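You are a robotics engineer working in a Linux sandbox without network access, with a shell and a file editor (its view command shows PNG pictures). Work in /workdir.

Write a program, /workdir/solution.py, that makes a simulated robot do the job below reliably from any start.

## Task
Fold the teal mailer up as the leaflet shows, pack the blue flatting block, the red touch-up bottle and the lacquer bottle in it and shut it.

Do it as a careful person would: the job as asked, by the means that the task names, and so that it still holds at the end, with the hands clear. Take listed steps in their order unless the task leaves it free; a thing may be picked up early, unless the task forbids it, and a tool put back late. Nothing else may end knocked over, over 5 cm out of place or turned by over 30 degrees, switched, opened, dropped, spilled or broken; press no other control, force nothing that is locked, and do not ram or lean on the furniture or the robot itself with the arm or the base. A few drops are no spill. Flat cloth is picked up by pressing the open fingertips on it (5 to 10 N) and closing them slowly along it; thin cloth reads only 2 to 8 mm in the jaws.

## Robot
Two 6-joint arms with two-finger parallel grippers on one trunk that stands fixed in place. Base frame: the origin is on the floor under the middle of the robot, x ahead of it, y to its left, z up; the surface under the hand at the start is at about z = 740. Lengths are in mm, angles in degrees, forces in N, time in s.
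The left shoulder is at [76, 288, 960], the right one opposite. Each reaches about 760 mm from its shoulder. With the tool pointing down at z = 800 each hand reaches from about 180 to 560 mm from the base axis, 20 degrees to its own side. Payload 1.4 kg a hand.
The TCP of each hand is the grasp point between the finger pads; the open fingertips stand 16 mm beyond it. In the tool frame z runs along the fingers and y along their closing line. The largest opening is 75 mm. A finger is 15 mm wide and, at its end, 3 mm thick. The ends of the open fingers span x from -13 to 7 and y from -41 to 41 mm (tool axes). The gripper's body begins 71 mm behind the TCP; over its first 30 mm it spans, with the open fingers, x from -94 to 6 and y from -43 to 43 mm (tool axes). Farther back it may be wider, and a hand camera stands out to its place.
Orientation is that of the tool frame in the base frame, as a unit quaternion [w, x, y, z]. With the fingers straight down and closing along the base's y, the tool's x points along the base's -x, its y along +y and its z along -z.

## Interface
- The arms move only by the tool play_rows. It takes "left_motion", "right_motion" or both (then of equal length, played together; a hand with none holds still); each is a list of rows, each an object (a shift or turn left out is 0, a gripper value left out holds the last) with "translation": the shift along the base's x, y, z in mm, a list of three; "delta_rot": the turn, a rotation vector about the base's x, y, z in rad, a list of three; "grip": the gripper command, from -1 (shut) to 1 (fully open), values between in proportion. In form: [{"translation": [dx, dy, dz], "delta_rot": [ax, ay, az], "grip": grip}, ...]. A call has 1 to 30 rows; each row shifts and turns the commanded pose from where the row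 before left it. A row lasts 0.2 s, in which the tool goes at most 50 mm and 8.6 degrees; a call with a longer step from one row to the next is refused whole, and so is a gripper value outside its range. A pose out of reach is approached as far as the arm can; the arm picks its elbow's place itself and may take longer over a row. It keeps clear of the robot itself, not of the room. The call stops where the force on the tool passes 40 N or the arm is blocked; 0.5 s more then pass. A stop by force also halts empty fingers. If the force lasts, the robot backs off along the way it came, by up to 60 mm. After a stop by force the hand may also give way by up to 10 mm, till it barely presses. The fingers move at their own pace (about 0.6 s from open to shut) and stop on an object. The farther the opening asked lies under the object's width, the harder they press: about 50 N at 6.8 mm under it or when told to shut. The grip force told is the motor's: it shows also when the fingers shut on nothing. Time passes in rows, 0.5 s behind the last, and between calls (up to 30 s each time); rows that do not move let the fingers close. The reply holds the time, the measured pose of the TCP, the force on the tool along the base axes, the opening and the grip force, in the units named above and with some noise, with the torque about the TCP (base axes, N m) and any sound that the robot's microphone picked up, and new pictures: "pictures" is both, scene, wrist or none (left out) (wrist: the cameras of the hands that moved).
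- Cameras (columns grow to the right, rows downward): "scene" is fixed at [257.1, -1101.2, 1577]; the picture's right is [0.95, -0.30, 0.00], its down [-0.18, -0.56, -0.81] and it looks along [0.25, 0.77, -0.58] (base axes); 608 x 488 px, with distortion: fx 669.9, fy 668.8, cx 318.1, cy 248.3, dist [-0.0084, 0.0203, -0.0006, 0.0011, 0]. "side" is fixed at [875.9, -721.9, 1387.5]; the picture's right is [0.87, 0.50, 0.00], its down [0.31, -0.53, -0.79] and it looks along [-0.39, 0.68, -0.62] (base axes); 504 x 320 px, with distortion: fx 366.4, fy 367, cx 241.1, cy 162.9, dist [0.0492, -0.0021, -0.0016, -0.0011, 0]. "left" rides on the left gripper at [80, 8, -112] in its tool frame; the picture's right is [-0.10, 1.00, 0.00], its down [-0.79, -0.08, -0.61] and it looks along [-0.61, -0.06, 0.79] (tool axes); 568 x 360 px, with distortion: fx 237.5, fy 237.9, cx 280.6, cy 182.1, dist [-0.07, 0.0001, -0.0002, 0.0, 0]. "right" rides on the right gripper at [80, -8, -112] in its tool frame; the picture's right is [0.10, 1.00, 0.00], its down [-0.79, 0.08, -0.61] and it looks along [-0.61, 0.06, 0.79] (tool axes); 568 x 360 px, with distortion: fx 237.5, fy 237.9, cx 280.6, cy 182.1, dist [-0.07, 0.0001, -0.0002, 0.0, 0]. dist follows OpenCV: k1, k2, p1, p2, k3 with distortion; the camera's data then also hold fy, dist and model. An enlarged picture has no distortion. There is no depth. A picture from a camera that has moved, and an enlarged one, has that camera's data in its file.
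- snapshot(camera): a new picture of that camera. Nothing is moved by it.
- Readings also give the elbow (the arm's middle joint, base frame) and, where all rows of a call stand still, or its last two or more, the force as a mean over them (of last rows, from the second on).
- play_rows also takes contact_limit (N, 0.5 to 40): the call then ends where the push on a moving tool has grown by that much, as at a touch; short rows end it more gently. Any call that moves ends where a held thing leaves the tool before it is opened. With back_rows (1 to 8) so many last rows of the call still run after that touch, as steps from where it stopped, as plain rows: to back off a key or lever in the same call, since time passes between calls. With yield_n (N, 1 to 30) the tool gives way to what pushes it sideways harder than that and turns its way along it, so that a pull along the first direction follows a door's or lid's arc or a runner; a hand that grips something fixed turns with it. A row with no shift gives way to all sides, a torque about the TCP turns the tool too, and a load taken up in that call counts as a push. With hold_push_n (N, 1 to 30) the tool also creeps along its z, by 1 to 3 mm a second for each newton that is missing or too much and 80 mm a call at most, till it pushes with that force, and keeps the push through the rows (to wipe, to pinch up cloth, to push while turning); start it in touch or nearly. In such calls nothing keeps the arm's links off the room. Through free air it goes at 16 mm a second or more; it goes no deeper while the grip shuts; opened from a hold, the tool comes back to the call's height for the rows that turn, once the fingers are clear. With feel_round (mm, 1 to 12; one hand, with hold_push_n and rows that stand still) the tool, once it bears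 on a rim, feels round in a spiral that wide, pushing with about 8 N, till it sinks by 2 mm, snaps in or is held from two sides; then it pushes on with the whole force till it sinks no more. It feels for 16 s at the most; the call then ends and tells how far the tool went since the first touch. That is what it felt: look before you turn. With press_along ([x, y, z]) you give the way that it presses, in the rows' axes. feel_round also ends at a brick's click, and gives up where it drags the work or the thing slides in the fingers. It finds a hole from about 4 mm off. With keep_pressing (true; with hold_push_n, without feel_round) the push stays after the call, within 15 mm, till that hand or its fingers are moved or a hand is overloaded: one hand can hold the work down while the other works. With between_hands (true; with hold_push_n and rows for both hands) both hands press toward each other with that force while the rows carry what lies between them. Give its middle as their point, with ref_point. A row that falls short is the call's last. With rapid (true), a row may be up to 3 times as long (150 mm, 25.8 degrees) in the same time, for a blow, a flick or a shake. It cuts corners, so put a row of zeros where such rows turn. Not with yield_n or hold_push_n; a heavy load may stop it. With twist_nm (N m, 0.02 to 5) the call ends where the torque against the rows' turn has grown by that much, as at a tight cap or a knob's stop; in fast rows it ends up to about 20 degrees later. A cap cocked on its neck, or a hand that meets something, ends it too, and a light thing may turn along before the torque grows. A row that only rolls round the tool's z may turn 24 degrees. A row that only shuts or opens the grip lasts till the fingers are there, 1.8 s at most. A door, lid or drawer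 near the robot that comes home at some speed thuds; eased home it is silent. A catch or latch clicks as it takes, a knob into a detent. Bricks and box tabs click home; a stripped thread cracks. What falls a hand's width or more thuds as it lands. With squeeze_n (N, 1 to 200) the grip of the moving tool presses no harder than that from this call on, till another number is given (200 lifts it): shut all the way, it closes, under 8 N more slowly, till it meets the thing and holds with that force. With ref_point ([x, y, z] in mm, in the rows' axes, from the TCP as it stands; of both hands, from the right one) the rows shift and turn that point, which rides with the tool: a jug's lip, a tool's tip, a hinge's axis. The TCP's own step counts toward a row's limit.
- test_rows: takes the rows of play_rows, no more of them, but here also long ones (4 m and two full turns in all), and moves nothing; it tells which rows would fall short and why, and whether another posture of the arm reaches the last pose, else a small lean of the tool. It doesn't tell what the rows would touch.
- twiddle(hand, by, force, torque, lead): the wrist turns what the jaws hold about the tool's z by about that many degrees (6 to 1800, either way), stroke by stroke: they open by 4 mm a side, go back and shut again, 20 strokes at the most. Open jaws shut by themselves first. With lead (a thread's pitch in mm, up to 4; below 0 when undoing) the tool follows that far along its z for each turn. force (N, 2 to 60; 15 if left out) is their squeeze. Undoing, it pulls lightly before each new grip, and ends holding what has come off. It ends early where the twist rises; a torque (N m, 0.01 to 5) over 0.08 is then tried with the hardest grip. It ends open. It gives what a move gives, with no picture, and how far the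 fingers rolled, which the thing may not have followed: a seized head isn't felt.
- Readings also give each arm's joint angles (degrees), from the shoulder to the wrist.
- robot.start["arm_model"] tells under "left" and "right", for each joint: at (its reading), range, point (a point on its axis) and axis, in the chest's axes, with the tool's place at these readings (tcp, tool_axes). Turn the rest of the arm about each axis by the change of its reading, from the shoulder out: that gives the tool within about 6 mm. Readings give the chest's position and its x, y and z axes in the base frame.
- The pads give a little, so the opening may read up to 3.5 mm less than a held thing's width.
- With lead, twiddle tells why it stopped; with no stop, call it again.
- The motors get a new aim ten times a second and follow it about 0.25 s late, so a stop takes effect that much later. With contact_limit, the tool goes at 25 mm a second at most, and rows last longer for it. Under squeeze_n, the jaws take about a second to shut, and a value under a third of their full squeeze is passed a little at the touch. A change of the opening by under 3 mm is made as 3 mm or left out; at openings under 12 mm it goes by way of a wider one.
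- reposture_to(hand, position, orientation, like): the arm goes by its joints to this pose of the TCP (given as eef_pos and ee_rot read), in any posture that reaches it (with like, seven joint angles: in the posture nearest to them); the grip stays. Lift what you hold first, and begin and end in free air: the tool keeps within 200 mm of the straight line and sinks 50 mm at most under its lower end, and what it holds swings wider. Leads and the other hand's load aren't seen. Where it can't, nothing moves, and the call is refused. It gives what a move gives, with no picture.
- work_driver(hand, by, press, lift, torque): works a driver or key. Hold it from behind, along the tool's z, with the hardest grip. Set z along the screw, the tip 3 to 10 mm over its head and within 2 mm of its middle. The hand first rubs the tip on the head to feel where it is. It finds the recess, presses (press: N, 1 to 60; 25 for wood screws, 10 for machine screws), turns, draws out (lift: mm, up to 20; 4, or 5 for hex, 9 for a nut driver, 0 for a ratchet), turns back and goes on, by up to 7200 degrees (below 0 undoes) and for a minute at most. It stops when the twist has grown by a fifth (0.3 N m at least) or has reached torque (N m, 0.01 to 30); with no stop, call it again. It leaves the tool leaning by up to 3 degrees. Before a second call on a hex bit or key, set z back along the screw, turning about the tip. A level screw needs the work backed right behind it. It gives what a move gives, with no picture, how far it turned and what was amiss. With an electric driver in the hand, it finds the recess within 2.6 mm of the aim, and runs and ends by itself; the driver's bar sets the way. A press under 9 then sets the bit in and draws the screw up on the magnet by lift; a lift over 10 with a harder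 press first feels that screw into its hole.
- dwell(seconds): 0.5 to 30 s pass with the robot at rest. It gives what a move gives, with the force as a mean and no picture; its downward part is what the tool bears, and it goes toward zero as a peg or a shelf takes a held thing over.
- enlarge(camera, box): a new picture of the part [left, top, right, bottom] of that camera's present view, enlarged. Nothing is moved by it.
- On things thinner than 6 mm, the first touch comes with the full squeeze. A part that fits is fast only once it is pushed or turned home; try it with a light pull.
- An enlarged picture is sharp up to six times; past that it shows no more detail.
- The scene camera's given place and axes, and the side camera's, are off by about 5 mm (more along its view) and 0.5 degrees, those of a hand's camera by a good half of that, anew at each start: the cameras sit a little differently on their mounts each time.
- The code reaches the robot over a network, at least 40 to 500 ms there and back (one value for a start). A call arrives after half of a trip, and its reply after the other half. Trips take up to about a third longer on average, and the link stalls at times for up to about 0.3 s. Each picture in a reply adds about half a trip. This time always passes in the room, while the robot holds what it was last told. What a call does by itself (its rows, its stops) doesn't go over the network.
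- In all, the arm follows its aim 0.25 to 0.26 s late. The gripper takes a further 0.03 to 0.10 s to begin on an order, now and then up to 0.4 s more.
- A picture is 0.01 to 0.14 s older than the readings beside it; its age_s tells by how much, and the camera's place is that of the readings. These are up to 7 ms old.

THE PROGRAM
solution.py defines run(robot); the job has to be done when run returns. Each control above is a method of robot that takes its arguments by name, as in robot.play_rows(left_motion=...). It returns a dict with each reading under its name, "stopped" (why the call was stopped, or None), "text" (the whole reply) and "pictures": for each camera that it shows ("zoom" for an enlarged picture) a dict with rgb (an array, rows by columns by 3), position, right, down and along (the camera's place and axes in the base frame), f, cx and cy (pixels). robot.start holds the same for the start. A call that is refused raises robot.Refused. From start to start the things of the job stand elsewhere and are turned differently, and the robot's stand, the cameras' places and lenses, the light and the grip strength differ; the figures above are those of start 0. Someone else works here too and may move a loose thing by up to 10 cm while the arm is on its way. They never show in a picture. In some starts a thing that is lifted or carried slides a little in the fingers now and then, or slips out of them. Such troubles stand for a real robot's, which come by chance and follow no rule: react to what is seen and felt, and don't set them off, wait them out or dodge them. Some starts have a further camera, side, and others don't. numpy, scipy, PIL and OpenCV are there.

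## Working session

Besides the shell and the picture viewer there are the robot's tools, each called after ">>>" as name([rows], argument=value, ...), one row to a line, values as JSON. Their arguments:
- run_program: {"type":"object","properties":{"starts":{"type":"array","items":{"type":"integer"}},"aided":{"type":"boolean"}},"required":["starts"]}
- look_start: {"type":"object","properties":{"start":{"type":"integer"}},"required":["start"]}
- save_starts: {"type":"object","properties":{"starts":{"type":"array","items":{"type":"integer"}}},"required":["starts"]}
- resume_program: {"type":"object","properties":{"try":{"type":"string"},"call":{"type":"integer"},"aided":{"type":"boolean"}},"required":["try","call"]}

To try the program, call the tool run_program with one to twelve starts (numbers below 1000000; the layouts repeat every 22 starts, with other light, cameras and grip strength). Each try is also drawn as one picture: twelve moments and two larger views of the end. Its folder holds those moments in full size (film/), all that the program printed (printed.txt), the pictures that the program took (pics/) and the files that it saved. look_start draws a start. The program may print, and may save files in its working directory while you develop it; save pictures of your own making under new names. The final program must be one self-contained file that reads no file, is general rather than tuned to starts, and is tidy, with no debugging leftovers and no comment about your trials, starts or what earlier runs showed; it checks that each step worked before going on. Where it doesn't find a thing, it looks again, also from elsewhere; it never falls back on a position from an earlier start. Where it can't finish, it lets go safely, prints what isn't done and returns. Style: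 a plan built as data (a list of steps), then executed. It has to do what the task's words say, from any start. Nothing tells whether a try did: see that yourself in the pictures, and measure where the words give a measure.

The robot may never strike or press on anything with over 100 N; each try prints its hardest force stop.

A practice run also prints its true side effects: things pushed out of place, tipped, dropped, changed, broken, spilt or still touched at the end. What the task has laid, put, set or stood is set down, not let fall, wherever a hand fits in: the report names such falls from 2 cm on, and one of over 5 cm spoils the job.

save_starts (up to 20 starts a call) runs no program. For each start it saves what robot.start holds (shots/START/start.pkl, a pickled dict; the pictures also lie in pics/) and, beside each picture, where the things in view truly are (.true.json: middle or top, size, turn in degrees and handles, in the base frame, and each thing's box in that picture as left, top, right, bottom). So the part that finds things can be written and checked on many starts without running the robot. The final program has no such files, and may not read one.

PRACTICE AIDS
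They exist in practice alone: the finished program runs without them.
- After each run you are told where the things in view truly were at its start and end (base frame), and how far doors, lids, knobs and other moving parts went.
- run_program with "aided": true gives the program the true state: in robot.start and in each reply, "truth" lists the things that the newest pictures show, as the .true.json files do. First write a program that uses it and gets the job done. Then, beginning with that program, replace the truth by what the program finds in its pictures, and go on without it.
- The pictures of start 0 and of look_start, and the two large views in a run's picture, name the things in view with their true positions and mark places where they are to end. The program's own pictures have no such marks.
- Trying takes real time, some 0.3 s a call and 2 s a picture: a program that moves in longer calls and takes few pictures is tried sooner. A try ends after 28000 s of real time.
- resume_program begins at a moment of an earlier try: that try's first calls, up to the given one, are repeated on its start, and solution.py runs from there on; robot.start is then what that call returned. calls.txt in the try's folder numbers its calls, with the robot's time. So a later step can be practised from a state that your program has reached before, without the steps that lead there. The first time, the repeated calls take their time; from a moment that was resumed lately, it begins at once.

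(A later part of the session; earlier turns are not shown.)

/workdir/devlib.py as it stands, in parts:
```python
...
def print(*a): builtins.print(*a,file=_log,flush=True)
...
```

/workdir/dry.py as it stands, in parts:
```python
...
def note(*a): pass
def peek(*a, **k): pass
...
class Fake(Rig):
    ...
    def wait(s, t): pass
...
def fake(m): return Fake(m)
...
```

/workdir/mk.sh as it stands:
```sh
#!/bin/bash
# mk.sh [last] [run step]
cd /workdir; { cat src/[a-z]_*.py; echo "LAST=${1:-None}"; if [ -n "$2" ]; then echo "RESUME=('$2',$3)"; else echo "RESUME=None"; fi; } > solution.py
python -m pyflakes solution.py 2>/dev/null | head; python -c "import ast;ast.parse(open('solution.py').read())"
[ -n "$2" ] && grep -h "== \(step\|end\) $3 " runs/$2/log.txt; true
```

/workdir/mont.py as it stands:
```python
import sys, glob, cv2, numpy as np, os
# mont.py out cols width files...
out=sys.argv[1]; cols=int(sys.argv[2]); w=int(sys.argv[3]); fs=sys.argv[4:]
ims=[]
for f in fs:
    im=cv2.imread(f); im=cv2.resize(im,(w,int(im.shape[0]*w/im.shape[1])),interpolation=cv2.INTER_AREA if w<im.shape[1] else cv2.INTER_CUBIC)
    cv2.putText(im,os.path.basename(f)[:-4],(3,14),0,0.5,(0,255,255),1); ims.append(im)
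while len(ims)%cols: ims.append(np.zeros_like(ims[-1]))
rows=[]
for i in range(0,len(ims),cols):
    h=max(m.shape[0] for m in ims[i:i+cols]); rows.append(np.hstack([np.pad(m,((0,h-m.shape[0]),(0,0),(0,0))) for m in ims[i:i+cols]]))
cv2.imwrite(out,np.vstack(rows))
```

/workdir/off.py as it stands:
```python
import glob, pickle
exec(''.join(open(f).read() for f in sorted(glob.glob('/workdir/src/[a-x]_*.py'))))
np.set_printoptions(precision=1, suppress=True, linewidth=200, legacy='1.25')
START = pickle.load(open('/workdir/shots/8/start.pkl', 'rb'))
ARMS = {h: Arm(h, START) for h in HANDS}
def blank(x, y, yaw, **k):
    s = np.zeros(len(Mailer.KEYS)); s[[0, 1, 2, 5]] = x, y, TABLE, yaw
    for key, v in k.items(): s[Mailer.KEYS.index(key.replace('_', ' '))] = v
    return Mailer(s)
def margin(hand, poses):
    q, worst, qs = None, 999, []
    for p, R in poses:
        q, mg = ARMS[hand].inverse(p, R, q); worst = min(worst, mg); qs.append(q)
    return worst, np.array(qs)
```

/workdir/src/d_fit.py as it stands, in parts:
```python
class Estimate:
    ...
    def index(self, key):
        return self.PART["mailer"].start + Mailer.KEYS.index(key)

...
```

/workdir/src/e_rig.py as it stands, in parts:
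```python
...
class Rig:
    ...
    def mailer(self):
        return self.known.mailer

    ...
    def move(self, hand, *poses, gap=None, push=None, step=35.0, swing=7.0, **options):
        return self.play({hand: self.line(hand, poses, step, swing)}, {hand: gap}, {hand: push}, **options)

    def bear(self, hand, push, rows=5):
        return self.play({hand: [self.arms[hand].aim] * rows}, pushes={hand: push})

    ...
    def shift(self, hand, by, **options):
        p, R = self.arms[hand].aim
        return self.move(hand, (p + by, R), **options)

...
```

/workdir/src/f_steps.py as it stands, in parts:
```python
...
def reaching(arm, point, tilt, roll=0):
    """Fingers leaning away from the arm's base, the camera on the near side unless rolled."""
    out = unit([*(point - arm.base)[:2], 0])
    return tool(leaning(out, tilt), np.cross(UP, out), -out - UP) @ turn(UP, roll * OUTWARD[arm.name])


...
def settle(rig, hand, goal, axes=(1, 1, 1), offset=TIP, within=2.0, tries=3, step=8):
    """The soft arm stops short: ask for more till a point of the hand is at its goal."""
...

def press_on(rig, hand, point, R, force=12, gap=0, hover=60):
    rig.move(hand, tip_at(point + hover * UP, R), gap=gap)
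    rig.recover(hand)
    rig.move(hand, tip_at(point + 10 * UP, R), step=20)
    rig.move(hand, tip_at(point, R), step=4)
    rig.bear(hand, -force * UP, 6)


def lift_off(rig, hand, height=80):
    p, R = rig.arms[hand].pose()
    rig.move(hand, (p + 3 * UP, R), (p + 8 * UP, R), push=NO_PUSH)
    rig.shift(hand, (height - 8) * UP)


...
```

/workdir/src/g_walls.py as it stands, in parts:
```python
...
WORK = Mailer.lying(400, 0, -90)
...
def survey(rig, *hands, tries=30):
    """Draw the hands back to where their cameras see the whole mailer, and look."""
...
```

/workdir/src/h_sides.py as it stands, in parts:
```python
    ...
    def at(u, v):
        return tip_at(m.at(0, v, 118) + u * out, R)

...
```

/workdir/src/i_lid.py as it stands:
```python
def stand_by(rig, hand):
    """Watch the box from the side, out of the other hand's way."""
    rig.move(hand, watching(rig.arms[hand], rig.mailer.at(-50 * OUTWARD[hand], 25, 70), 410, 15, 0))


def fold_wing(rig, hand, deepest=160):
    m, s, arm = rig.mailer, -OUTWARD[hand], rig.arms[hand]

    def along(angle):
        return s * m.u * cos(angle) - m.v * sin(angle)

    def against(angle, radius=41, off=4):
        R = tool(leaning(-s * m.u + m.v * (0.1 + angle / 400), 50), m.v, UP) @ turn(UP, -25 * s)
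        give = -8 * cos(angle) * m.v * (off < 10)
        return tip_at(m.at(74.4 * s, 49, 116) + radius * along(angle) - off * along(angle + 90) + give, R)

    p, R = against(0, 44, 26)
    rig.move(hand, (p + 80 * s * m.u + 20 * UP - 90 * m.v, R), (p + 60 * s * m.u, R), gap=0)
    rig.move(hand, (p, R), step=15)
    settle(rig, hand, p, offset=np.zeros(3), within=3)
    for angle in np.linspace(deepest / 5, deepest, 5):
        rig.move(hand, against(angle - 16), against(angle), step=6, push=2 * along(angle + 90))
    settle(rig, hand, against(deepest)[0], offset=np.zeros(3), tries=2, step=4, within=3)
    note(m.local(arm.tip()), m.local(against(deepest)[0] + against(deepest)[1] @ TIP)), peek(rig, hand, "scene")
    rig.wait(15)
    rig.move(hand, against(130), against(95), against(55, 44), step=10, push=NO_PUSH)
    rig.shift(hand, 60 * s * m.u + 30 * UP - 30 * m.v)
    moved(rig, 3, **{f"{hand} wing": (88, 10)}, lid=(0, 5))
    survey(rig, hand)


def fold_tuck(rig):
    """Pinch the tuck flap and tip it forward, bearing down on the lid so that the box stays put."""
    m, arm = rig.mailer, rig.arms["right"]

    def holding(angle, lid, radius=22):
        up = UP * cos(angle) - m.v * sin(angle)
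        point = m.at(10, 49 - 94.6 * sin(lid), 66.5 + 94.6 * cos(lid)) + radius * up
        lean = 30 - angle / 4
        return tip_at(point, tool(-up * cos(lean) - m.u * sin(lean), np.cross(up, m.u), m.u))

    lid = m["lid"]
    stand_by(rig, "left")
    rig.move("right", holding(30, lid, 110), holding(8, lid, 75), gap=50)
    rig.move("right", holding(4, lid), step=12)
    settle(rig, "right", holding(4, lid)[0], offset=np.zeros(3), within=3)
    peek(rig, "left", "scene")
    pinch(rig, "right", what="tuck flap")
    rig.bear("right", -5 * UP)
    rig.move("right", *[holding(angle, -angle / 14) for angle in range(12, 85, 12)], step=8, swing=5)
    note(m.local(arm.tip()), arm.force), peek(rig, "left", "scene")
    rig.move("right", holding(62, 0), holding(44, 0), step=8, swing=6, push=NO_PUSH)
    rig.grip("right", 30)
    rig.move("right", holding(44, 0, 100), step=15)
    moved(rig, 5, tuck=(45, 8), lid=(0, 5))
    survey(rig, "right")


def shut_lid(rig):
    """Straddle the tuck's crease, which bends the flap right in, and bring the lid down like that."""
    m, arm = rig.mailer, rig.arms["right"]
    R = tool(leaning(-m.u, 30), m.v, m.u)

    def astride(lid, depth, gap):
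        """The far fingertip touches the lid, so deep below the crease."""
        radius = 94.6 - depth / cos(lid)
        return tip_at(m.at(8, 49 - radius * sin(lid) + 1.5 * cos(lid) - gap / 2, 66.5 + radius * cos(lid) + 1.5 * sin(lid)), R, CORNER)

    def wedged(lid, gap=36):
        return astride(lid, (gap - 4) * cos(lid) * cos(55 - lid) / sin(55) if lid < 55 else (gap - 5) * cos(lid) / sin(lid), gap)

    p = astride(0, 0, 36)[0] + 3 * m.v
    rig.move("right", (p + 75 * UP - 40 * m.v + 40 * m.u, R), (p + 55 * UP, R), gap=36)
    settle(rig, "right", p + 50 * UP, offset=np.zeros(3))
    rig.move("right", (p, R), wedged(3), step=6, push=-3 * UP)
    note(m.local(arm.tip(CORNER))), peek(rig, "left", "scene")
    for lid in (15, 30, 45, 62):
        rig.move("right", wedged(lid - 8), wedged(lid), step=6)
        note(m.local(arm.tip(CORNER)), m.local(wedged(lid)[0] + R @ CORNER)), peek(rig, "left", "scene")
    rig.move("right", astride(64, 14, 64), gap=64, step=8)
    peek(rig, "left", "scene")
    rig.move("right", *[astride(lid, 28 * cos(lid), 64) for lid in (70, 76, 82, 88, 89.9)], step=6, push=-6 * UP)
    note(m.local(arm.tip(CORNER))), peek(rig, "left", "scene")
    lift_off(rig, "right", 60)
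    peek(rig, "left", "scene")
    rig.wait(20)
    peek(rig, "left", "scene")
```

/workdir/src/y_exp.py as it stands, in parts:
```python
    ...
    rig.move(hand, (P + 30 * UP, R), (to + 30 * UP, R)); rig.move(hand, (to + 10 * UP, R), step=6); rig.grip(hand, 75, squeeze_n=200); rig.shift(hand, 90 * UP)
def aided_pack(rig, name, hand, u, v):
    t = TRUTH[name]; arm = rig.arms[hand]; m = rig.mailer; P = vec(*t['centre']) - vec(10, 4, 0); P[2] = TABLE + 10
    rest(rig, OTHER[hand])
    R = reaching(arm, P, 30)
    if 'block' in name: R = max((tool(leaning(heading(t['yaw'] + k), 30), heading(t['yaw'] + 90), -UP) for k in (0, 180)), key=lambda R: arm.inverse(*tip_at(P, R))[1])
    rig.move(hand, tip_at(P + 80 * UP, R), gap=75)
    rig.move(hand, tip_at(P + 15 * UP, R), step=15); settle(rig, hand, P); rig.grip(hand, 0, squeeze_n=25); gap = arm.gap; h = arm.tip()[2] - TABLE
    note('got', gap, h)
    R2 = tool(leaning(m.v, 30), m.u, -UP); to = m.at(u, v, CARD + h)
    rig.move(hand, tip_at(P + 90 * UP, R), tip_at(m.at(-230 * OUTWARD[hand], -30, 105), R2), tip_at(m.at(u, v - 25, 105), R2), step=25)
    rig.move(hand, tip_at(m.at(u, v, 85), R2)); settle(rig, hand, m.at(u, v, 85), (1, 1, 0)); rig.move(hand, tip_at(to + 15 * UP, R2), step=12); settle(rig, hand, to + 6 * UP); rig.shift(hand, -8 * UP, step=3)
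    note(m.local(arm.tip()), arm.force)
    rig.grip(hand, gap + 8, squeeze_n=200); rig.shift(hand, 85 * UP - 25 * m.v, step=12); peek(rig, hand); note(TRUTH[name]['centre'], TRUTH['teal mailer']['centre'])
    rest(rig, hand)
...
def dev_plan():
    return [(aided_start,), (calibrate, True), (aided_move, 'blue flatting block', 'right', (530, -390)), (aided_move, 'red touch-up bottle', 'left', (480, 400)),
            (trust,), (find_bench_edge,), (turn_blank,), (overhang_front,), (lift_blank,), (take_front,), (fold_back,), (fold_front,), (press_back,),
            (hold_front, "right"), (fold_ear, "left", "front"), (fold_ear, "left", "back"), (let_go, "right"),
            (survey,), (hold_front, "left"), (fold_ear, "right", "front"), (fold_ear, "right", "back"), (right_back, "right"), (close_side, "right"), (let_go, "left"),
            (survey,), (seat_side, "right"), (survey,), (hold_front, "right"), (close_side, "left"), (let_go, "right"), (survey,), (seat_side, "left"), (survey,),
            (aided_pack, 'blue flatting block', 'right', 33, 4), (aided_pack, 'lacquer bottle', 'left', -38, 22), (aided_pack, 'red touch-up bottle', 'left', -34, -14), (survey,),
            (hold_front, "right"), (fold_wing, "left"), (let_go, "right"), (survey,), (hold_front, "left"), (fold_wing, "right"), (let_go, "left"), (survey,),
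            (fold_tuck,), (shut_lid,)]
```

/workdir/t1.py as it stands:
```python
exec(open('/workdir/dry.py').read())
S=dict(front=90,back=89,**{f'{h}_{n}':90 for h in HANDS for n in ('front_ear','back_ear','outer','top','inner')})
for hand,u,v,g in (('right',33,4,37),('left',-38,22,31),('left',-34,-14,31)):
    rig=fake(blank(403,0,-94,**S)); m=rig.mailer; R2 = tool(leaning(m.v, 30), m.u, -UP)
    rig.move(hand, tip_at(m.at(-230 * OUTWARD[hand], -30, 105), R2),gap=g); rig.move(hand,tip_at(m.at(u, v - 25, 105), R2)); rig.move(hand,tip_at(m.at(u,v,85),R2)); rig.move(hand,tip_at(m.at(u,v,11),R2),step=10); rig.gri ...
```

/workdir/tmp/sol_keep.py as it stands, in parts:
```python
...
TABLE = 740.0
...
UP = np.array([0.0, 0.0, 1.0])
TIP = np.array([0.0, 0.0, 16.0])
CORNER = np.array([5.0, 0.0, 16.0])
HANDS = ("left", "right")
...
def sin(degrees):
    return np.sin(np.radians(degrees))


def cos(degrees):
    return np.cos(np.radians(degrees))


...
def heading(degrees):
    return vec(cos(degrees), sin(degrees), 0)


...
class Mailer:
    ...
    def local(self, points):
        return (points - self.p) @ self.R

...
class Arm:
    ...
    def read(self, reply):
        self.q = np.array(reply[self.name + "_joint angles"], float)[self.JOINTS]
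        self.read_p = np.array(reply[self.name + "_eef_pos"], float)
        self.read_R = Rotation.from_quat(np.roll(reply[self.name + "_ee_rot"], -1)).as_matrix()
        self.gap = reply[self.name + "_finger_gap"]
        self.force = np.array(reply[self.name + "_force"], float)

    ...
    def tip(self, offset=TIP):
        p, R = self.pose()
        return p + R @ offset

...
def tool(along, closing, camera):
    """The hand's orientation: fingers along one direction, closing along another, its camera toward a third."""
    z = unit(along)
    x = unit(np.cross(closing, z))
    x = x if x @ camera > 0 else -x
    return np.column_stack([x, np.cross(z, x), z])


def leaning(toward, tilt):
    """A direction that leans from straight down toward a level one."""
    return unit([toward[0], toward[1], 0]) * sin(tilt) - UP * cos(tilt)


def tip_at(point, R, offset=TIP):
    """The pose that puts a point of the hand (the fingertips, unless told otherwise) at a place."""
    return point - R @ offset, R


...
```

```bash
cd /workdir && python - <<'E'
p='src/y_exp.py'; s=open(p).read()
s=s.replace("def aided_pack(rig, name, hand, u, v):","def aided_pack(rig, name, hand, u, v, pitch):").replace("reaching(arm, P, 30)","reaching(arm, P, pitch)").replace("heading(t['yaw'] + k), 30)","heading(t['yaw'] + k), pitch)").replace("leaning(m.v, 30), m.u, -UP); to","leaning(m.v, pitch), m.u, -UP); to")
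s=s.replace("'right', 33, 4)","'right', 28, 2, 29)").replace("-38, 22)","-33, 21, 39)").replace("-34, -14)","-33, -15, 21)").replace("P[2] = TABLE + 10","P[2] = TABLE + (10 if 'block' in name else 15)")
s=s.replace("rig.shift(hand, 85 * UP - 25 * m.v, step=12); peek","rig.shift(hand, 85 * UP - 10 * m.v, step=12); peek")
open(p,'w').write(s)
E
sed -i "s/for hand,u,v,g in .*/for hand,u,v,g,pitch,h in (('right',28,2,37,29,11),('left',-33,21,31,39,17),('left',-33,-15,31,21,17)):/; s/leaning(m.v, 30)/leaning(m.v, pitch)/; s/m.at(u,v,11)/m.at(u,v,h)/; s/25 \* m.v, step/10 * m.v, step/" t1.py; python t1.py | cut -c1-200; ./mk.sh 45 056_start8 33
```

```text
                         r mg 59 tip[28.  2. 85.] fin:tuck=9 rail:tuck=9
                         r mg 61 tip[28.  2. 11.] fin:tuck=8 rail:tuck=8 fin:lid=8 rail:lid=8 fin:RW=8 rail:RW=8
                         r mg 67 tip[28.  2. 11.] fin:lid=8 fin:RW=8 fin:RT=7 fin:RI=7 rail:lid=8 rail:RW=8
                         r mg 57 tip[28. -8. 96.] fin:lid=9 fin:RW=9 fin:RT=10 fin:RI=10 rail:lid=9 rail:RW=10

                         l mg 61 tip[-33.  21.  17.] fin:LT=8 fin:LI=8
                         l mg 61 tip[-33.  21.  17.] fin:LFE=9 fin:LT=4 fin:LI=4
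                         l mg 61 tip[-33.  11. 102.] fin:LT=8 fin:LI=8

                         l mg 54 tip[-33. -15.  85.] fin:tuck=9 rail:tuck=9
                         l mg 56 tip[-33. -15.  17.] fin:tuck=9 rail:tuck=9 fin:lid=8 fin:LW=8 rail:lid=8 rail:LW=8 fin:front=7
                         l mg 66 tip[-33. -15.  17.] fin:front=7 fin:lid=8 fin:LW=8 fin:LT=8 fin:LI=8 rail:lid=8 rail:LW=8
                         l mg 51 tip[-33. -25. 102.] fin:front=9 fin:lid=10 fin:LW=10 rail:lid=10 rail:LW=10

== end 33 call 369
```

>>> resume_program(try="056_start8", call=369, aided=true)

```text
start 8: the program ran to its end; ended at 863 s after 110 calls; force stops 0; side effects: none; picture: runs/058_start8/film.png
truly, at the start (base frame, mm): teal mailer middle [442.0, 18.0, 741.0], turned 162.0 degrees; blue flatting block middle [456.0, -307.0, 750.0], turned -114.0 degrees; teal mailer inside top [440.0, 15.0, 743.0], turned 162.0 degrees; red touch-up bottle middle [403.0, 218.0, 760.0], turned 129.0 degrees; lacquer bottle middle [560.0, 326.0, 760.0], turned -149.0 degrees; teal mailer right lid wing middle [298.0, -103.0, 741.0], turned to 0.0 degrees (shut 90.0, open 0.0); teal mailer right back ear middle [318.0, -25.0, 741.0], turned to 0.0 degrees (shut 90.0, open 0.0); teal mailer right front ear middle [368.0, 127.0, 741.0], turned to -0.0 degrees (shut 90.0, open 0.0); teal mailer lid middle [391.0, -135.0, 741.0], turned to -0.0 degrees (shut 90.0, open 0.0); teal mailer back wall middle [416.0, -59.0, 741.0], turned to -0.0 degrees (shut 90.0, open 0.0); teal mailer tuck flap middle [367.0, -207.0, 741.0], turned to -0.0 degrees (shut 90.0, open 0.0); teal mailer right wall top middle [295.0, 67.0, 741.0], turned to -0.0 degrees (shut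 90.0, open 0.0); teal mailer right outer wall middle [329.0, 56.0, 741.0], turned to -0.0 degrees (shut 90.0, open 0.0); teal mailer right inner wall middle [262.0, 78.0, 741.0], turned to -0.0 degrees (shut 90.0, open 0.0); teal mailer front wall middle [467.0, 95.0, 741.0], turned to 0.0 degrees (shut 90.0, open 0.0); teal mailer left lid wing middle [484.0, -165.0, 741.0], turned to 0.0 degrees (shut 90.0, open 0.0)
truly, at the end (base frame, mm): teal mailer middle [416.0, 1.0, 741.0], turned -94.0 degrees; blue flatting block middle [404.0, -24.0, 753.0], turned 176.0 degrees; teal mailer inside top [420.0, 1.0, 743.0], turned -94.0 degrees; red touch-up bottle middle [405.0, 36.0, 763.0], turned 110.0 degrees; lacquer bottle middle [444.0, 31.0, 763.0], turned -156.0 degrees; teal mailer right lid wing middle [438.0, -70.0, 853.0], turned to 101.9 degrees (shut 90.0, open 0.0); teal mailer left lid wing middle [447.0, 71.0, 853.0], turned to 96.9 degrees (shut 90.0, open 0.0); teal mailer right wall top middle [410.0, -81.0, 806.0], turned to 91.4 degrees (shut 90.0, open 0.0); teal mailer left wall top middle [422.0, 84.0, 807.0], turned to 90.0 degrees (shut 90.0, open 0.0); teal mailer right outer wall middle [410.0, -85.0, 774.0], turned to 89.6 degrees (shut 90.0, open 0.0); teal mailer right inner wall middle [411.0, -78.0, 775.0], turned to 88.0 degrees (shut 90.0, open 0.0); teal mailer left outer wall middle [422.0, 87.0, 774.0], turned to 89.6 degrees (shut 90.0, open 0.0); teal mailer left inner wall middle [421.0, 80.0, 775.0], turned to 89.4 degrees (shut 90.0, open 0.0); teal mailer tuck flap middle [466.0, -2.0, 930.0], turned to -1.2 degrees (shut 90.0, open 0.0); teal mailer left back ear middle [450.0, 82.0, 773.0], turned to 89.4 degrees (shut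 90.0, open 0.0); teal mailer front wall middle [367.0, 5.0, 774.0], turned to 90.1 degrees (shut 90.0, open 0.0)
truly, parts that move: teal mailer right lid wing turns from 90 (shut) to 0 (open) degrees: 0 at the start, 0 to 170 on the way, 101.9 at the end; teal mailer right back ear turns from 90 (shut) to 0 (open) degrees: 0 at the start, 0 to 0 on the way, 0 at the end; teal mailer right front ear turns from 90 (shut) to 0 (open) degrees: -0 at the start, -0 to -0 on the way, -0 at the end; teal mailer lid turns from 90 (shut) to 0 (open) degrees: -0 at the start, -3 to 3.8 on the way, 0.7 at the end; teal mailer back wall turns from 90 (shut) to 0 (open) degrees: -0 at the start, -0 to 90.6 on the way, 89.3 at the end; teal mailer tuck flap turns from 90 (shut) to 0 (open) degrees: -0 at the start, -1.5 to 1.1 on the way, -1.2 at the end; teal mailer right wall top turns from 90 (shut) to 0 (open) degrees: -0 at the start, -0 to 91.7 on the way, 91.4 at the end; teal mailer right outer wall turns from 90 (shut) to 0 (open) degrees: -0 at the start, -0 to 89.6 on the way, 89.6 at the end
```

```bash
cd /workdir && sed -i 's/| tail -${T:-70}/| sed -E "s\/ (LFE|LBE|LO|LT|LI|RFE|RBE|RO|RT|RI)=(8[89]|9[0-3])\\b\/\/g" | tail -${T:-70}/' lg && W=260 ./lg; ls runs/058*/*.jpg | xargs -n1 basename | tr '\n' ' '
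```

```text
--- 058_start8
== step 33 aided_pack [blue flatting block right 28 2 29] call 369
got 37.4 8.2
[26.4 3. 12.6] [-1.1 -1.6 1.5]
peek 383 [417.0, -2.0, 741.0] y-93.0 t0 back=89
[406.0 -27.0 753.0] [417.0 -2.0 741.0]
== step 34 aided_pack [lacquer bottle left -33 21 39] call 384
got 30.4 12.9
[-31.2 24.8 17.7] [-1.4 0.1 1.5]
peek 400 [418.0, -1.0, 741.0] y-94.0 t0 back=89
[446.0 29.0 763.0] [418.0 -1.00 741.0]
== step 35 aided_pack [red touch-up bottle left -33 -15 21] call 401
got 30.9 14.3
[-33.1 -14. 19.3] [0.4 0.2 1.4]
peek 416 [418.0, -1.0, 741.0] y-94.0 t0 back=89
[406.0 34.0 763.0] [418.0 -1.00 741.0]
== step 36 survey [] call 417
look 421 [0.34 0.32 0.12] [404.1 -5.6 740. 0. -0. -94.4] front=88 back=89 lid=2 | true [418.0, -1.0, 741.0] y-94.0 t0
== step 37 hold_front [right] call 421
pinch 2.1
== step 38 fold_wing [left] call 426
[-36.4 41.3 117.5] [-37.2 38.7 116. ]
peek 438 [416.0, -1.0, 741.0] y-93.0 t0 back=88 LW=163 lid=-2
look 444 [0.43 0.09] [405.1 -6.6 740. 0. -0. -94.7] front=89 back=89 lid=2 LW=81 | true [416.0, -1.0, 741.0] y-93.0 t0 back=89 LW=97
== step 39 let_go [right] call 444
== step 40 survey [] call 447
look 451 [0.54 0.34 0.21] [405.4 -6.5 740. 0. -0. -94.5] front=88 back=89 lid=2 LW=81 | true [416.0, -1.0, 741.0] y-93.0 t0 LW=97
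== step 41 hold_front [left] call 451
pinch 2.1
== step 42 fold_wing [right] call 456
[ 37.7 38.9 116.9] [ 37.2 38.7 116. ]
peek 466 [415.0, 1.0, 741.0] y-94.0 t0 back=88 lid=-2 RW=170
look 472 [0.35 0.20] [405.9 -2.4 740. 0. -0. -95.1] front=89 back=89 LW=81 RW=97 | true [415.0, 1.0, 741.0] y-94.0 t0 back=89 LW=97 RW=102
== step 43 let_go [left] call 472
== step 44 survey [] call 475
look 479 [0.24 0.37 0.25] [406.3 -2.3 740. 0. -0. -95.2] front=89 back=89 LW=81 RW=97 | true [416.0, 1.0, 741.0] y-94.0 t0 LW=97 RW=102
== end 45 call 479
v383_right.jpg v400_left.jpg v416_left.jpg v421_left.jpg v421_right.jpg v421_scene.jpg v437_left.jpg v438_scene.jpg v444_left.jpg v444_scene.jpg v451_left.jpg v451_right.jpg v451_scene.jpg v465_right.jpg v466_scene.jpg v472_right.jpg v472_scene.jpg v479_left.jpg v479_right.jpg v479_scene.jpg 
```

```bash
cd /workdir
./mk.sh None 058_start8 45
```

```text
== end 45 call 479
```

>>> resume_program(try="058_start8", call=479, aided=true)

```text
start 8: the program ran to its end; ended at 929 s after 48 calls; force stops 0; side effects: none; picture: runs/059_start8/film.png
truly, at the start (base frame, mm): teal mailer middle [442.0, 18.0, 741.0], turned 162.0 degrees; blue flatting block middle [456.0, -307.0, 750.0], turned -114.0 degrees; teal mailer inside top [440.0, 15.0, 743.0], turned 162.0 degrees; red touch-up bottle middle [403.0, 218.0, 760.0], turned 129.0 degrees; lacquer bottle middle [560.0, 326.0, 760.0], turned -149.0 degrees; teal mailer right lid wing middle [298.0, -103.0, 741.0], turned to 0.0 degrees (shut 90.0, open 0.0); teal mailer right back ear middle [318.0, -25.0, 741.0], turned to 0.0 degrees (shut 90.0, open 0.0); teal mailer right front ear middle [368.0, 127.0, 741.0], turned to -0.0 degrees (shut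 90.0, open 0.0); teal mailer lid middle [391.0, -135.0, 741.0], turned to -0.0 degrees (shut 90.0, open 0.0); teal mailer back wall middle [416.0, -59.0, 741.0], turned to -0.0 degrees (shut 90.0, open 0.0); teal mailer tuck flap middle [367.0, -207.0, 741.0], turned to -0.0 degrees (shut 90.0, open 0.0); teal mailer right wall top middle [295.0, 67.0, 741.0], turned to -0.0 degrees (shut 90.0, open 0.0); teal mailer right outer wall middle [329.0, 56.0, 741.0], turned to -0.0 degrees (shut 90.0, open 0.0); teal mailer right inner wall middle [262.0, 78.0, 741.0], turned to -0.0 degrees (shut 90.0, open 0.0); teal mailer front wall middle [467.0, 95.0, 741.0], turned to 0.0 degrees (shut 90.0, open 0.0); teal mailer left lid wing middle [484.0, -165.0, 741.0], turned to 0.0 degrees (shut 90.0, open 0.0)
truly, at the end (base frame, mm): teal mailer middle [413.0, 9.0, 741.0], turned -99.0 degrees; blue flatting block middle [398.0, -15.0, 753.0], turned 171.0 degrees; teal mailer inside top [417.0, 8.0, 743.0], turned -99.0 degrees; red touch-up bottle middle [403.0, 46.0, 763.0], turned 107.0 degrees; lacquer bottle middle [443.0, 38.0, 763.0], turned -160.0 degrees; teal mailer tuck flap middle [364.0, 16.0, 864.0], turned to 57.6 degrees (shut 90.0, open 0.0); teal mailer lid middle [426.0, 7.0, 839.0], turned to 45.6 degrees (shut 90.0, open 0.0); teal mailer right lid wing middle [400.0, -60.0, 822.0], turned to 101.6 degrees (shut 90.0, open 0.0); teal mailer right wall top middle [401.0, -73.0, 806.0], turned to 91.0 degrees (shut 90.0, open 0.0); teal mailer front wall middle [365.0, 16.0, 774.0], turned to 90.2 degrees (shut 90.0, open 0.0); teal mailer left lid wing middle [421.0, 81.0, 821.0], turned to 96.0 degrees (shut 90.0, open 0.0); teal mailer left wall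 top middle [425.0, 91.0, 807.0], turned to 89.7 degrees (shut 90.0, open 0.0); teal mailer right inner wall middle [401.0, -69.0, 775.0], turned to 88.4 degrees (shut 90.0, open 0.0); teal mailer right outer wall middle [400.0, -76.0, 774.0], turned to 89.6 degrees (shut 90.0, open 0.0); teal mailer back wall middle [461.0, 2.0, 774.0], turned to 91.2 degrees (shut 90.0, open 0.0); teal mailer left inner wall middle [425.0, 87.0, 775.0], turned to 89.6 degrees (shut 90.0, open 0.0)
truly, parts that move: teal mailer right lid wing turns from 90 (shut) to 0 (open) degrees: 0 at the start, 0 to 170 on the way, 101.6 at the end; teal mailer right back ear turns from 90 (shut) to 0 (open) degrees: 0 at the start, 0 to 0 on the way, 0 at the end; teal mailer right front ear turns from 90 (shut) to 0 (open) degrees: -0 at the start, -0 to -0 on the way, -0 at the end; teal mailer lid turns from 90 (shut) to 0 (open) degrees: -0 at the start, -3 to 84.5 on the way, 45.6 at the end; teal mailer back wall turns from 90 (shut) to 0 (open) degrees: -0 at the start, -0 to 91.2 on the way, 91.2 at the end; teal mailer tuck flap turns from 90 (shut) to 0 (open) degrees: -0 at the start, -1.5 to 115 on the way, 57.6 at the end; teal mailer right wall top turns from 90 (shut) to 0 (open) degrees: -0 at the start, -0 to 91.7 on the way, 91 at the end; teal mailer right outer wall turns from 90 (shut) to 0 (open) degrees: -0 at the start, -0 to 89.6 on the way, 89.6 at the end
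```

```bash
cd /workdir && W=260 ./lg; python mont.py m.jpg 5 400 $(ls runs/059*/*_left.jpg | head -15)
```

```text
--- 059_start8
== step 45 fold_tuck [] call 479
peek 485 [416.0, 1.0, 741.0] y-94.0 t0 back=89 LW=97 RW=102
pinch 2.1
[ 11. 35.7 158.6] [-1.4 -0.9 4. ]
peek 490 [397.0, 23.0, 757.0] y-113.0 t18 back=90 LW=97 lid=7 RW=102 tuck=95
look 496 [0.30 0.25] [406. 5.2 740. 0. -0. -98.5] front=89 back=90 lid=3 tuck=45 LW=81 RW=97 | true [416.0, 9.0, 741.0] y-97.0 t0 back=90 LW=97 RW=102 tuck=45
== step 46 shut_lid [] call 496
[ 10.3 18.6 139.3]
peek 502 [416.0, 9.0, 741.0] y-97.0 t0 back=90 LW=97 lid=16 RW=102 tuck=115
[ 10.2 4.8 129.9] [ 8. 15.7 129.4]
peek 505 [416.0, 9.0, 741.0] y-97.0 t0 back=91 LW=97 lid=25 RW=102 tuck=115
[ 8.5 -3.4 122.3] [ 8. 2.7 118.5]
peek 508 [420.0, 9.0, 741.0] y-97.0 t0 back=91 LW=96 lid=34 RW=102 tuck=112
[ 8.1 -9.7 115. ] [ 8. -7.6 107.2]
peek 511 [420.0, 9.0, 741.0] y-97.0 t0 back=91 LW=96 lid=41 RW=102 tuck=111
[ 7.5 -18.9 105.4] [ 8. -20.8 95.8]
peek 514 [420.0, 9.0, 741.0] y-97.0 t0 back=91 LW=96 lid=53 RW=102 tuck=104
peek 517 [418.0, 9.0, 741.0] y-97.0 t0 back=91 LW=96 lid=60 RW=102 tuck=70
[ 9.2 -42.2 71.5]
peek 520 [414.0, 8.0, 741.0] y-98.0 t0 back=91 LW=96 lid=84 RW=102 tuck=57
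peek 524 [413.0, 9.0, 741.0] y-99.0 t0 back=91 LW=96 lid=46 RW=102 tuck=58
peek 527 [413.0, 9.0, 741.0] y-99.0 t0 back=91 LW=96 lid=46 RW=102 tuck=58
== end 47 call 527
```

View /workdir/m.jpg

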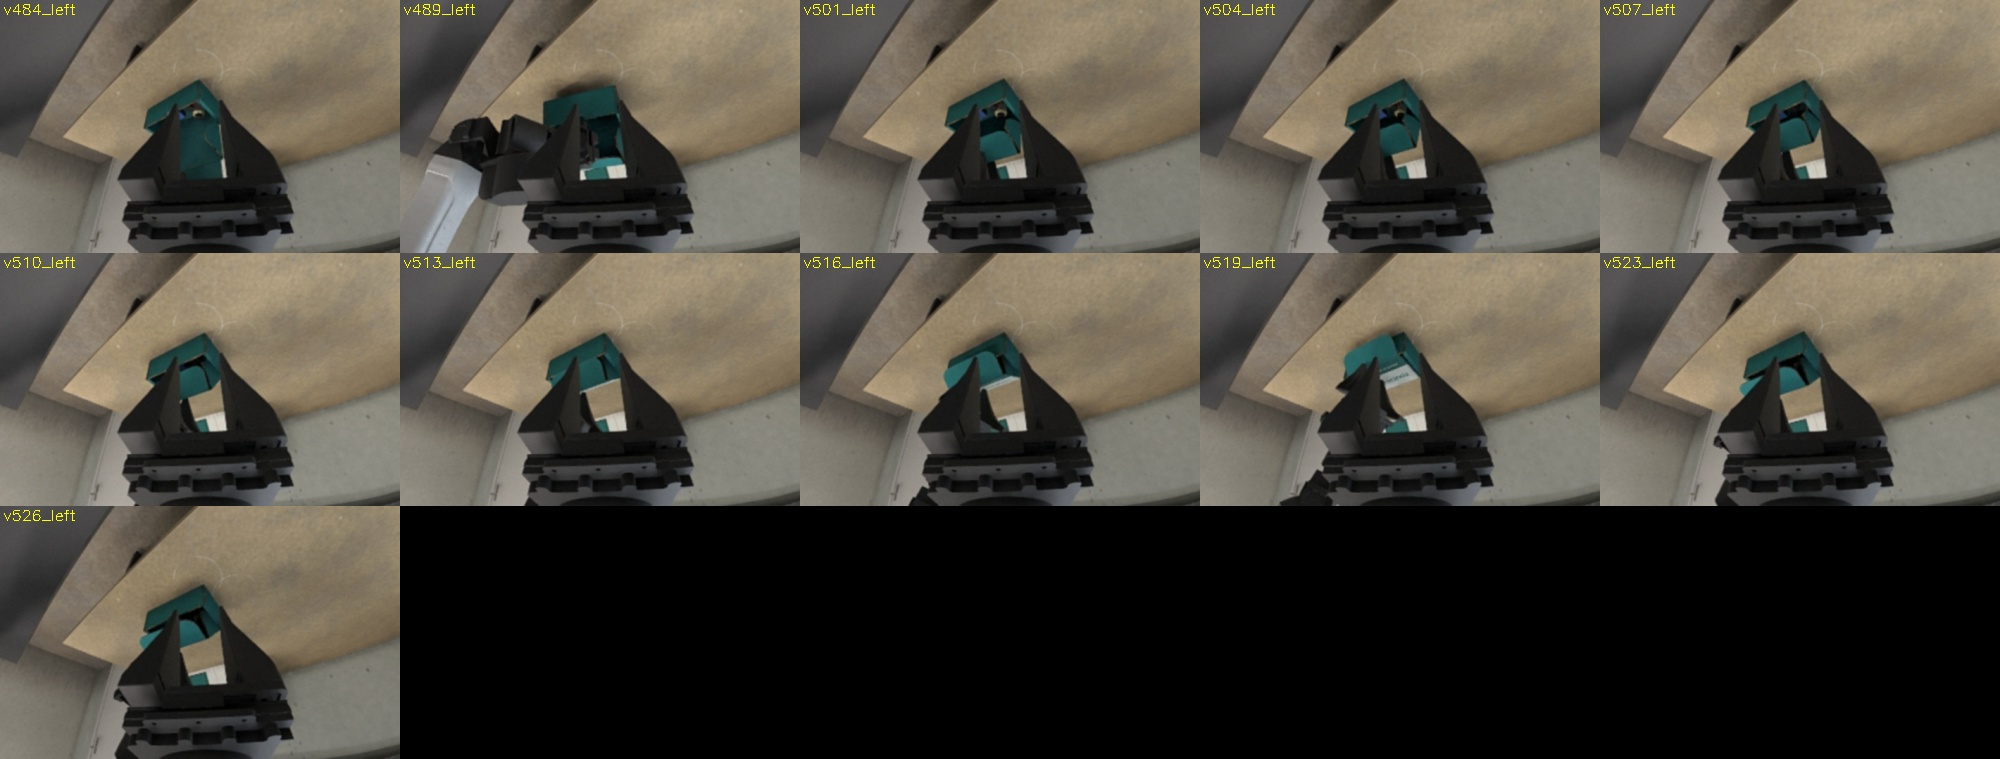

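```bash
cd /workdir
python - <<'E'
p='src/f_steps.py'; s=open(p).read()
s=s.replace("def press_on(",'''def trace(rig, hand, legs, most=18.0, **options):
    """Go through legs of (pose, gap) rows. What the fingertips lag by after one leg is made up for in the next."""
    arm, extra = rig.arms[hand], np.zeros(3)
    for leg in legs:
        rig.play({hand: [(p + extra, R) for (p, R), _ in leg]}, {hand: [gap for _, gap in leg]}, **options)
        p, R = leg[-1][0]
        lag = p + R @ TIP - arm.tip()
        extra = extra + 0.8 * lag
        extra *= min(1, most / np.linalg.norm(extra))
        note("lag", lag @ rig.mailer.R, arm.gap), peek(rig, "scene")


def press_on(''')
open(p,'w').write(s)
p='src/i_lid.py'; s=open(p).read()
s=s.replace("deepest=160","deepest=152").replace("        give = -8 * cos(angle) * m.v * (off < 10)\n","").replace(" + give, R)",", R)")
s=s.replace("holding(angle, -angle / 14) for angle in range(12, 85, 12)","holding(angle, lid + 5) for angle in range(12, 85, 12)").replace("holding(62, 0), holding(44, 0), step=8","holding(62, lid + 3), holding(42, lid), step=8").replace("holding(44, 0, 100)","holding(42, lid, 100)").replace("tuck=(45, 8)","tuck=(40, 8)")
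s=s.replace('rig.bear("right", -5 * UP)','rig.move("right", holding(8, lid + 4), step=2, push=-5 * UP)')
a=s.index("def shut_lid")
s=s[:a]+'''def shut_lid(rig):
    """Straddle the tuck's crease, which bends the flap right in, and bring the lid down like that."""
    m, arm = rig.mailer, rig.arms["right"]

    def ray(angle):
        return UP * cos(angle) - m.v * sin(angle)

    def hand(point, pitch):
        return tip_at(point, tool(-ray(pitch) * cos(25) - m.u * sin(25), ray(pitch + 90), m.u), CORNER)

    def astride(lid, tuck, radius, pitch):
        """The near fingertip touches the tuck so far from its crease, the far one the lid or the air behind it."""
        apex, closing = m.at(8, 49, 66.5) + 94.6 * ray(lid), ray(pitch + 90)
        near = apex + radius * ray(lid + tuck) + 1.5 * ray(lid + tuck - 90)
        gap = ((near - apex) @ ray(lid + 90) + 1.5) / cos(lid - pitch)
        return hand(near - gap / 2 * closing, pitch), gap

    def pressing(lid, gap=70):
        """Only the far fingertip touches the lid."""
        return hand(m.at(8, 49, 66.5) + (lid - 5) * ray(lid) - 1.5 * ray(lid + 90) - gap / 2 * m.v, 0), gap

    def between(*stages):
        return [[astride(*row) for row in np.linspace(a, b, 5)[1:]] for a, b in zip(stages, stages[1:])]

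    lid, tuck = m["lid"], m["tuck"]
    (p, R), gap = astride(lid - 2, tuck, 50, 0)
    rig.move("right", (p + 35 * UP - 40 * m.v + 40 * m.u, R), (p + 22 * UP, R), gap=gap)
    settle(rig, "right", p + 18 * UP, offset=np.zeros(3))
    rig.move("right", (p, R), step=6)
    trace(rig, "right", between((lid, tuck, 50, 0), (3, 70, 47, 0), (6, 97, 46, 0), (10, 119, 46, 0), (26, 120, 46, 0), (40, 120, 46, 10),
                                (50, 120, 46, 18), (57, 120, 42, 16), (61, 118, 36, 10))
          + [[pressing(lid) for lid in leg] for leg in ((64, 66, 68, 71), (74, 77, 80, 83), (85, 87, 89, 90))])
    lift_off(rig, "right", 60)
    peek(rig, "left", "scene")
    rig.wait(20)
    peek(rig, "left", "scene")
'''
open(p,'w').write(s)
E
cat > t1.py <<'E'
exec(open('/workdir/dry.py').read())
S=dict(front=90,back=89,**{f'{h}_{n}':90 for h in HANDS for n in ('front_ear','back_ear','outer','top','inner','wing')})
rig=fake(blank(403,0,-94,**S,tuck=40)); stand_by(rig,'left'); survey(rig,'right')
_p=rig.play
def play(paths,gaps=None,*a,**k):
    if 'right' in paths and gaps and not np.isscalar(gaps.get('right') or 0):
        for (p,R),g in list(zip(paths['right'],gaps['right']))[::3]: c=p+R@CORNER; y=R[:,1]*np.sign(R[:,1]@rig.mailer.v); print('   far',rig.mailer.local(c+g/2*y)[1:].round(),'near',rig.mailer.local(c-g/2*y)[1:].round(),round(g),end=';')
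        print()
    return _p(paths,gaps,*a,**k)
rig.play=play; shut_lid(rig)
E
python t1.py | cut -c1-170 | sed -E 's/(fin|tip|rail):(tuck|lid)=-?[0-9]+//g'
```

```text
shut_lid                 r mg 17 tip[  3.  39. 203.]  
   far [ 49. 195.] near [ 12. 195.] 37;   far [ 45. 176.] near [ -0. 176.] 45;
shut_lid>trace           r mg 23 tip[  3.  22. 178.]  
   far [ 44. 170.] near [ -3. 170.] 47;   far [ 42. 152.] near [ -6. 152.] 48;
shut_lid>trace           r mg 31 tip[  3.  18. 154.]   
   far [ 41. 146.] near [ -6. 146.] 47;   far [ 39. 132.] near [ -4. 132.] 43;
shut_lid>trace           r mg 36 tip[  3.  17. 134.]    
   far [ 35. 128.] near [ -8. 128.] 44;   far [ 27. 114.] near [-19. 114.] 47;
shut_lid>trace           r mg 41 tip[  3.   4. 116.]   
   far [ 25. 112.] near [-22. 110.] 47;   far [ 19. 105.] near [-29.  96.] 49;
shut_lid>trace           r mg 49 tip[  3.  -5. 103.]  
   far [ 18. 103.] near [-30.  93.] 49;   far [14. 98.] near [-33.  82.] 50;
shut_lid>trace           r mg 64 tip[  3. -10.  92.]  
   far [14. 96.] near [-33.  81.] 50;   far [15. 90.] near [-34.  76.] 51;
shut_lid>trace           r mg 64 tip[  3. -10.  85.] 
   far [16. 89.] near [-34.  76.] 52;   far [17. 86.] near [-36.  76.] 54;
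shut_lid>trace           r mg 65 tip[  3. -10.  83.]  
   far [-3. 94.] near [-73.  94.] 70;   far [-13.  89.] near [-83.  89.] 70;
shut_lid>trace           r mg 54 tip[  3. -48.  92.]  
   far [-17.  87.] near [-87.  87.] 70;   far [-28.  77.] near [-98.  77.] 70;
shut_lid>trace           r mg 57 tip[  3. -63.  80.] 
   far [-31.  75.] near [-101.   75.] 70;   far [-36.  68.] near [-106.   68.] 70;
```

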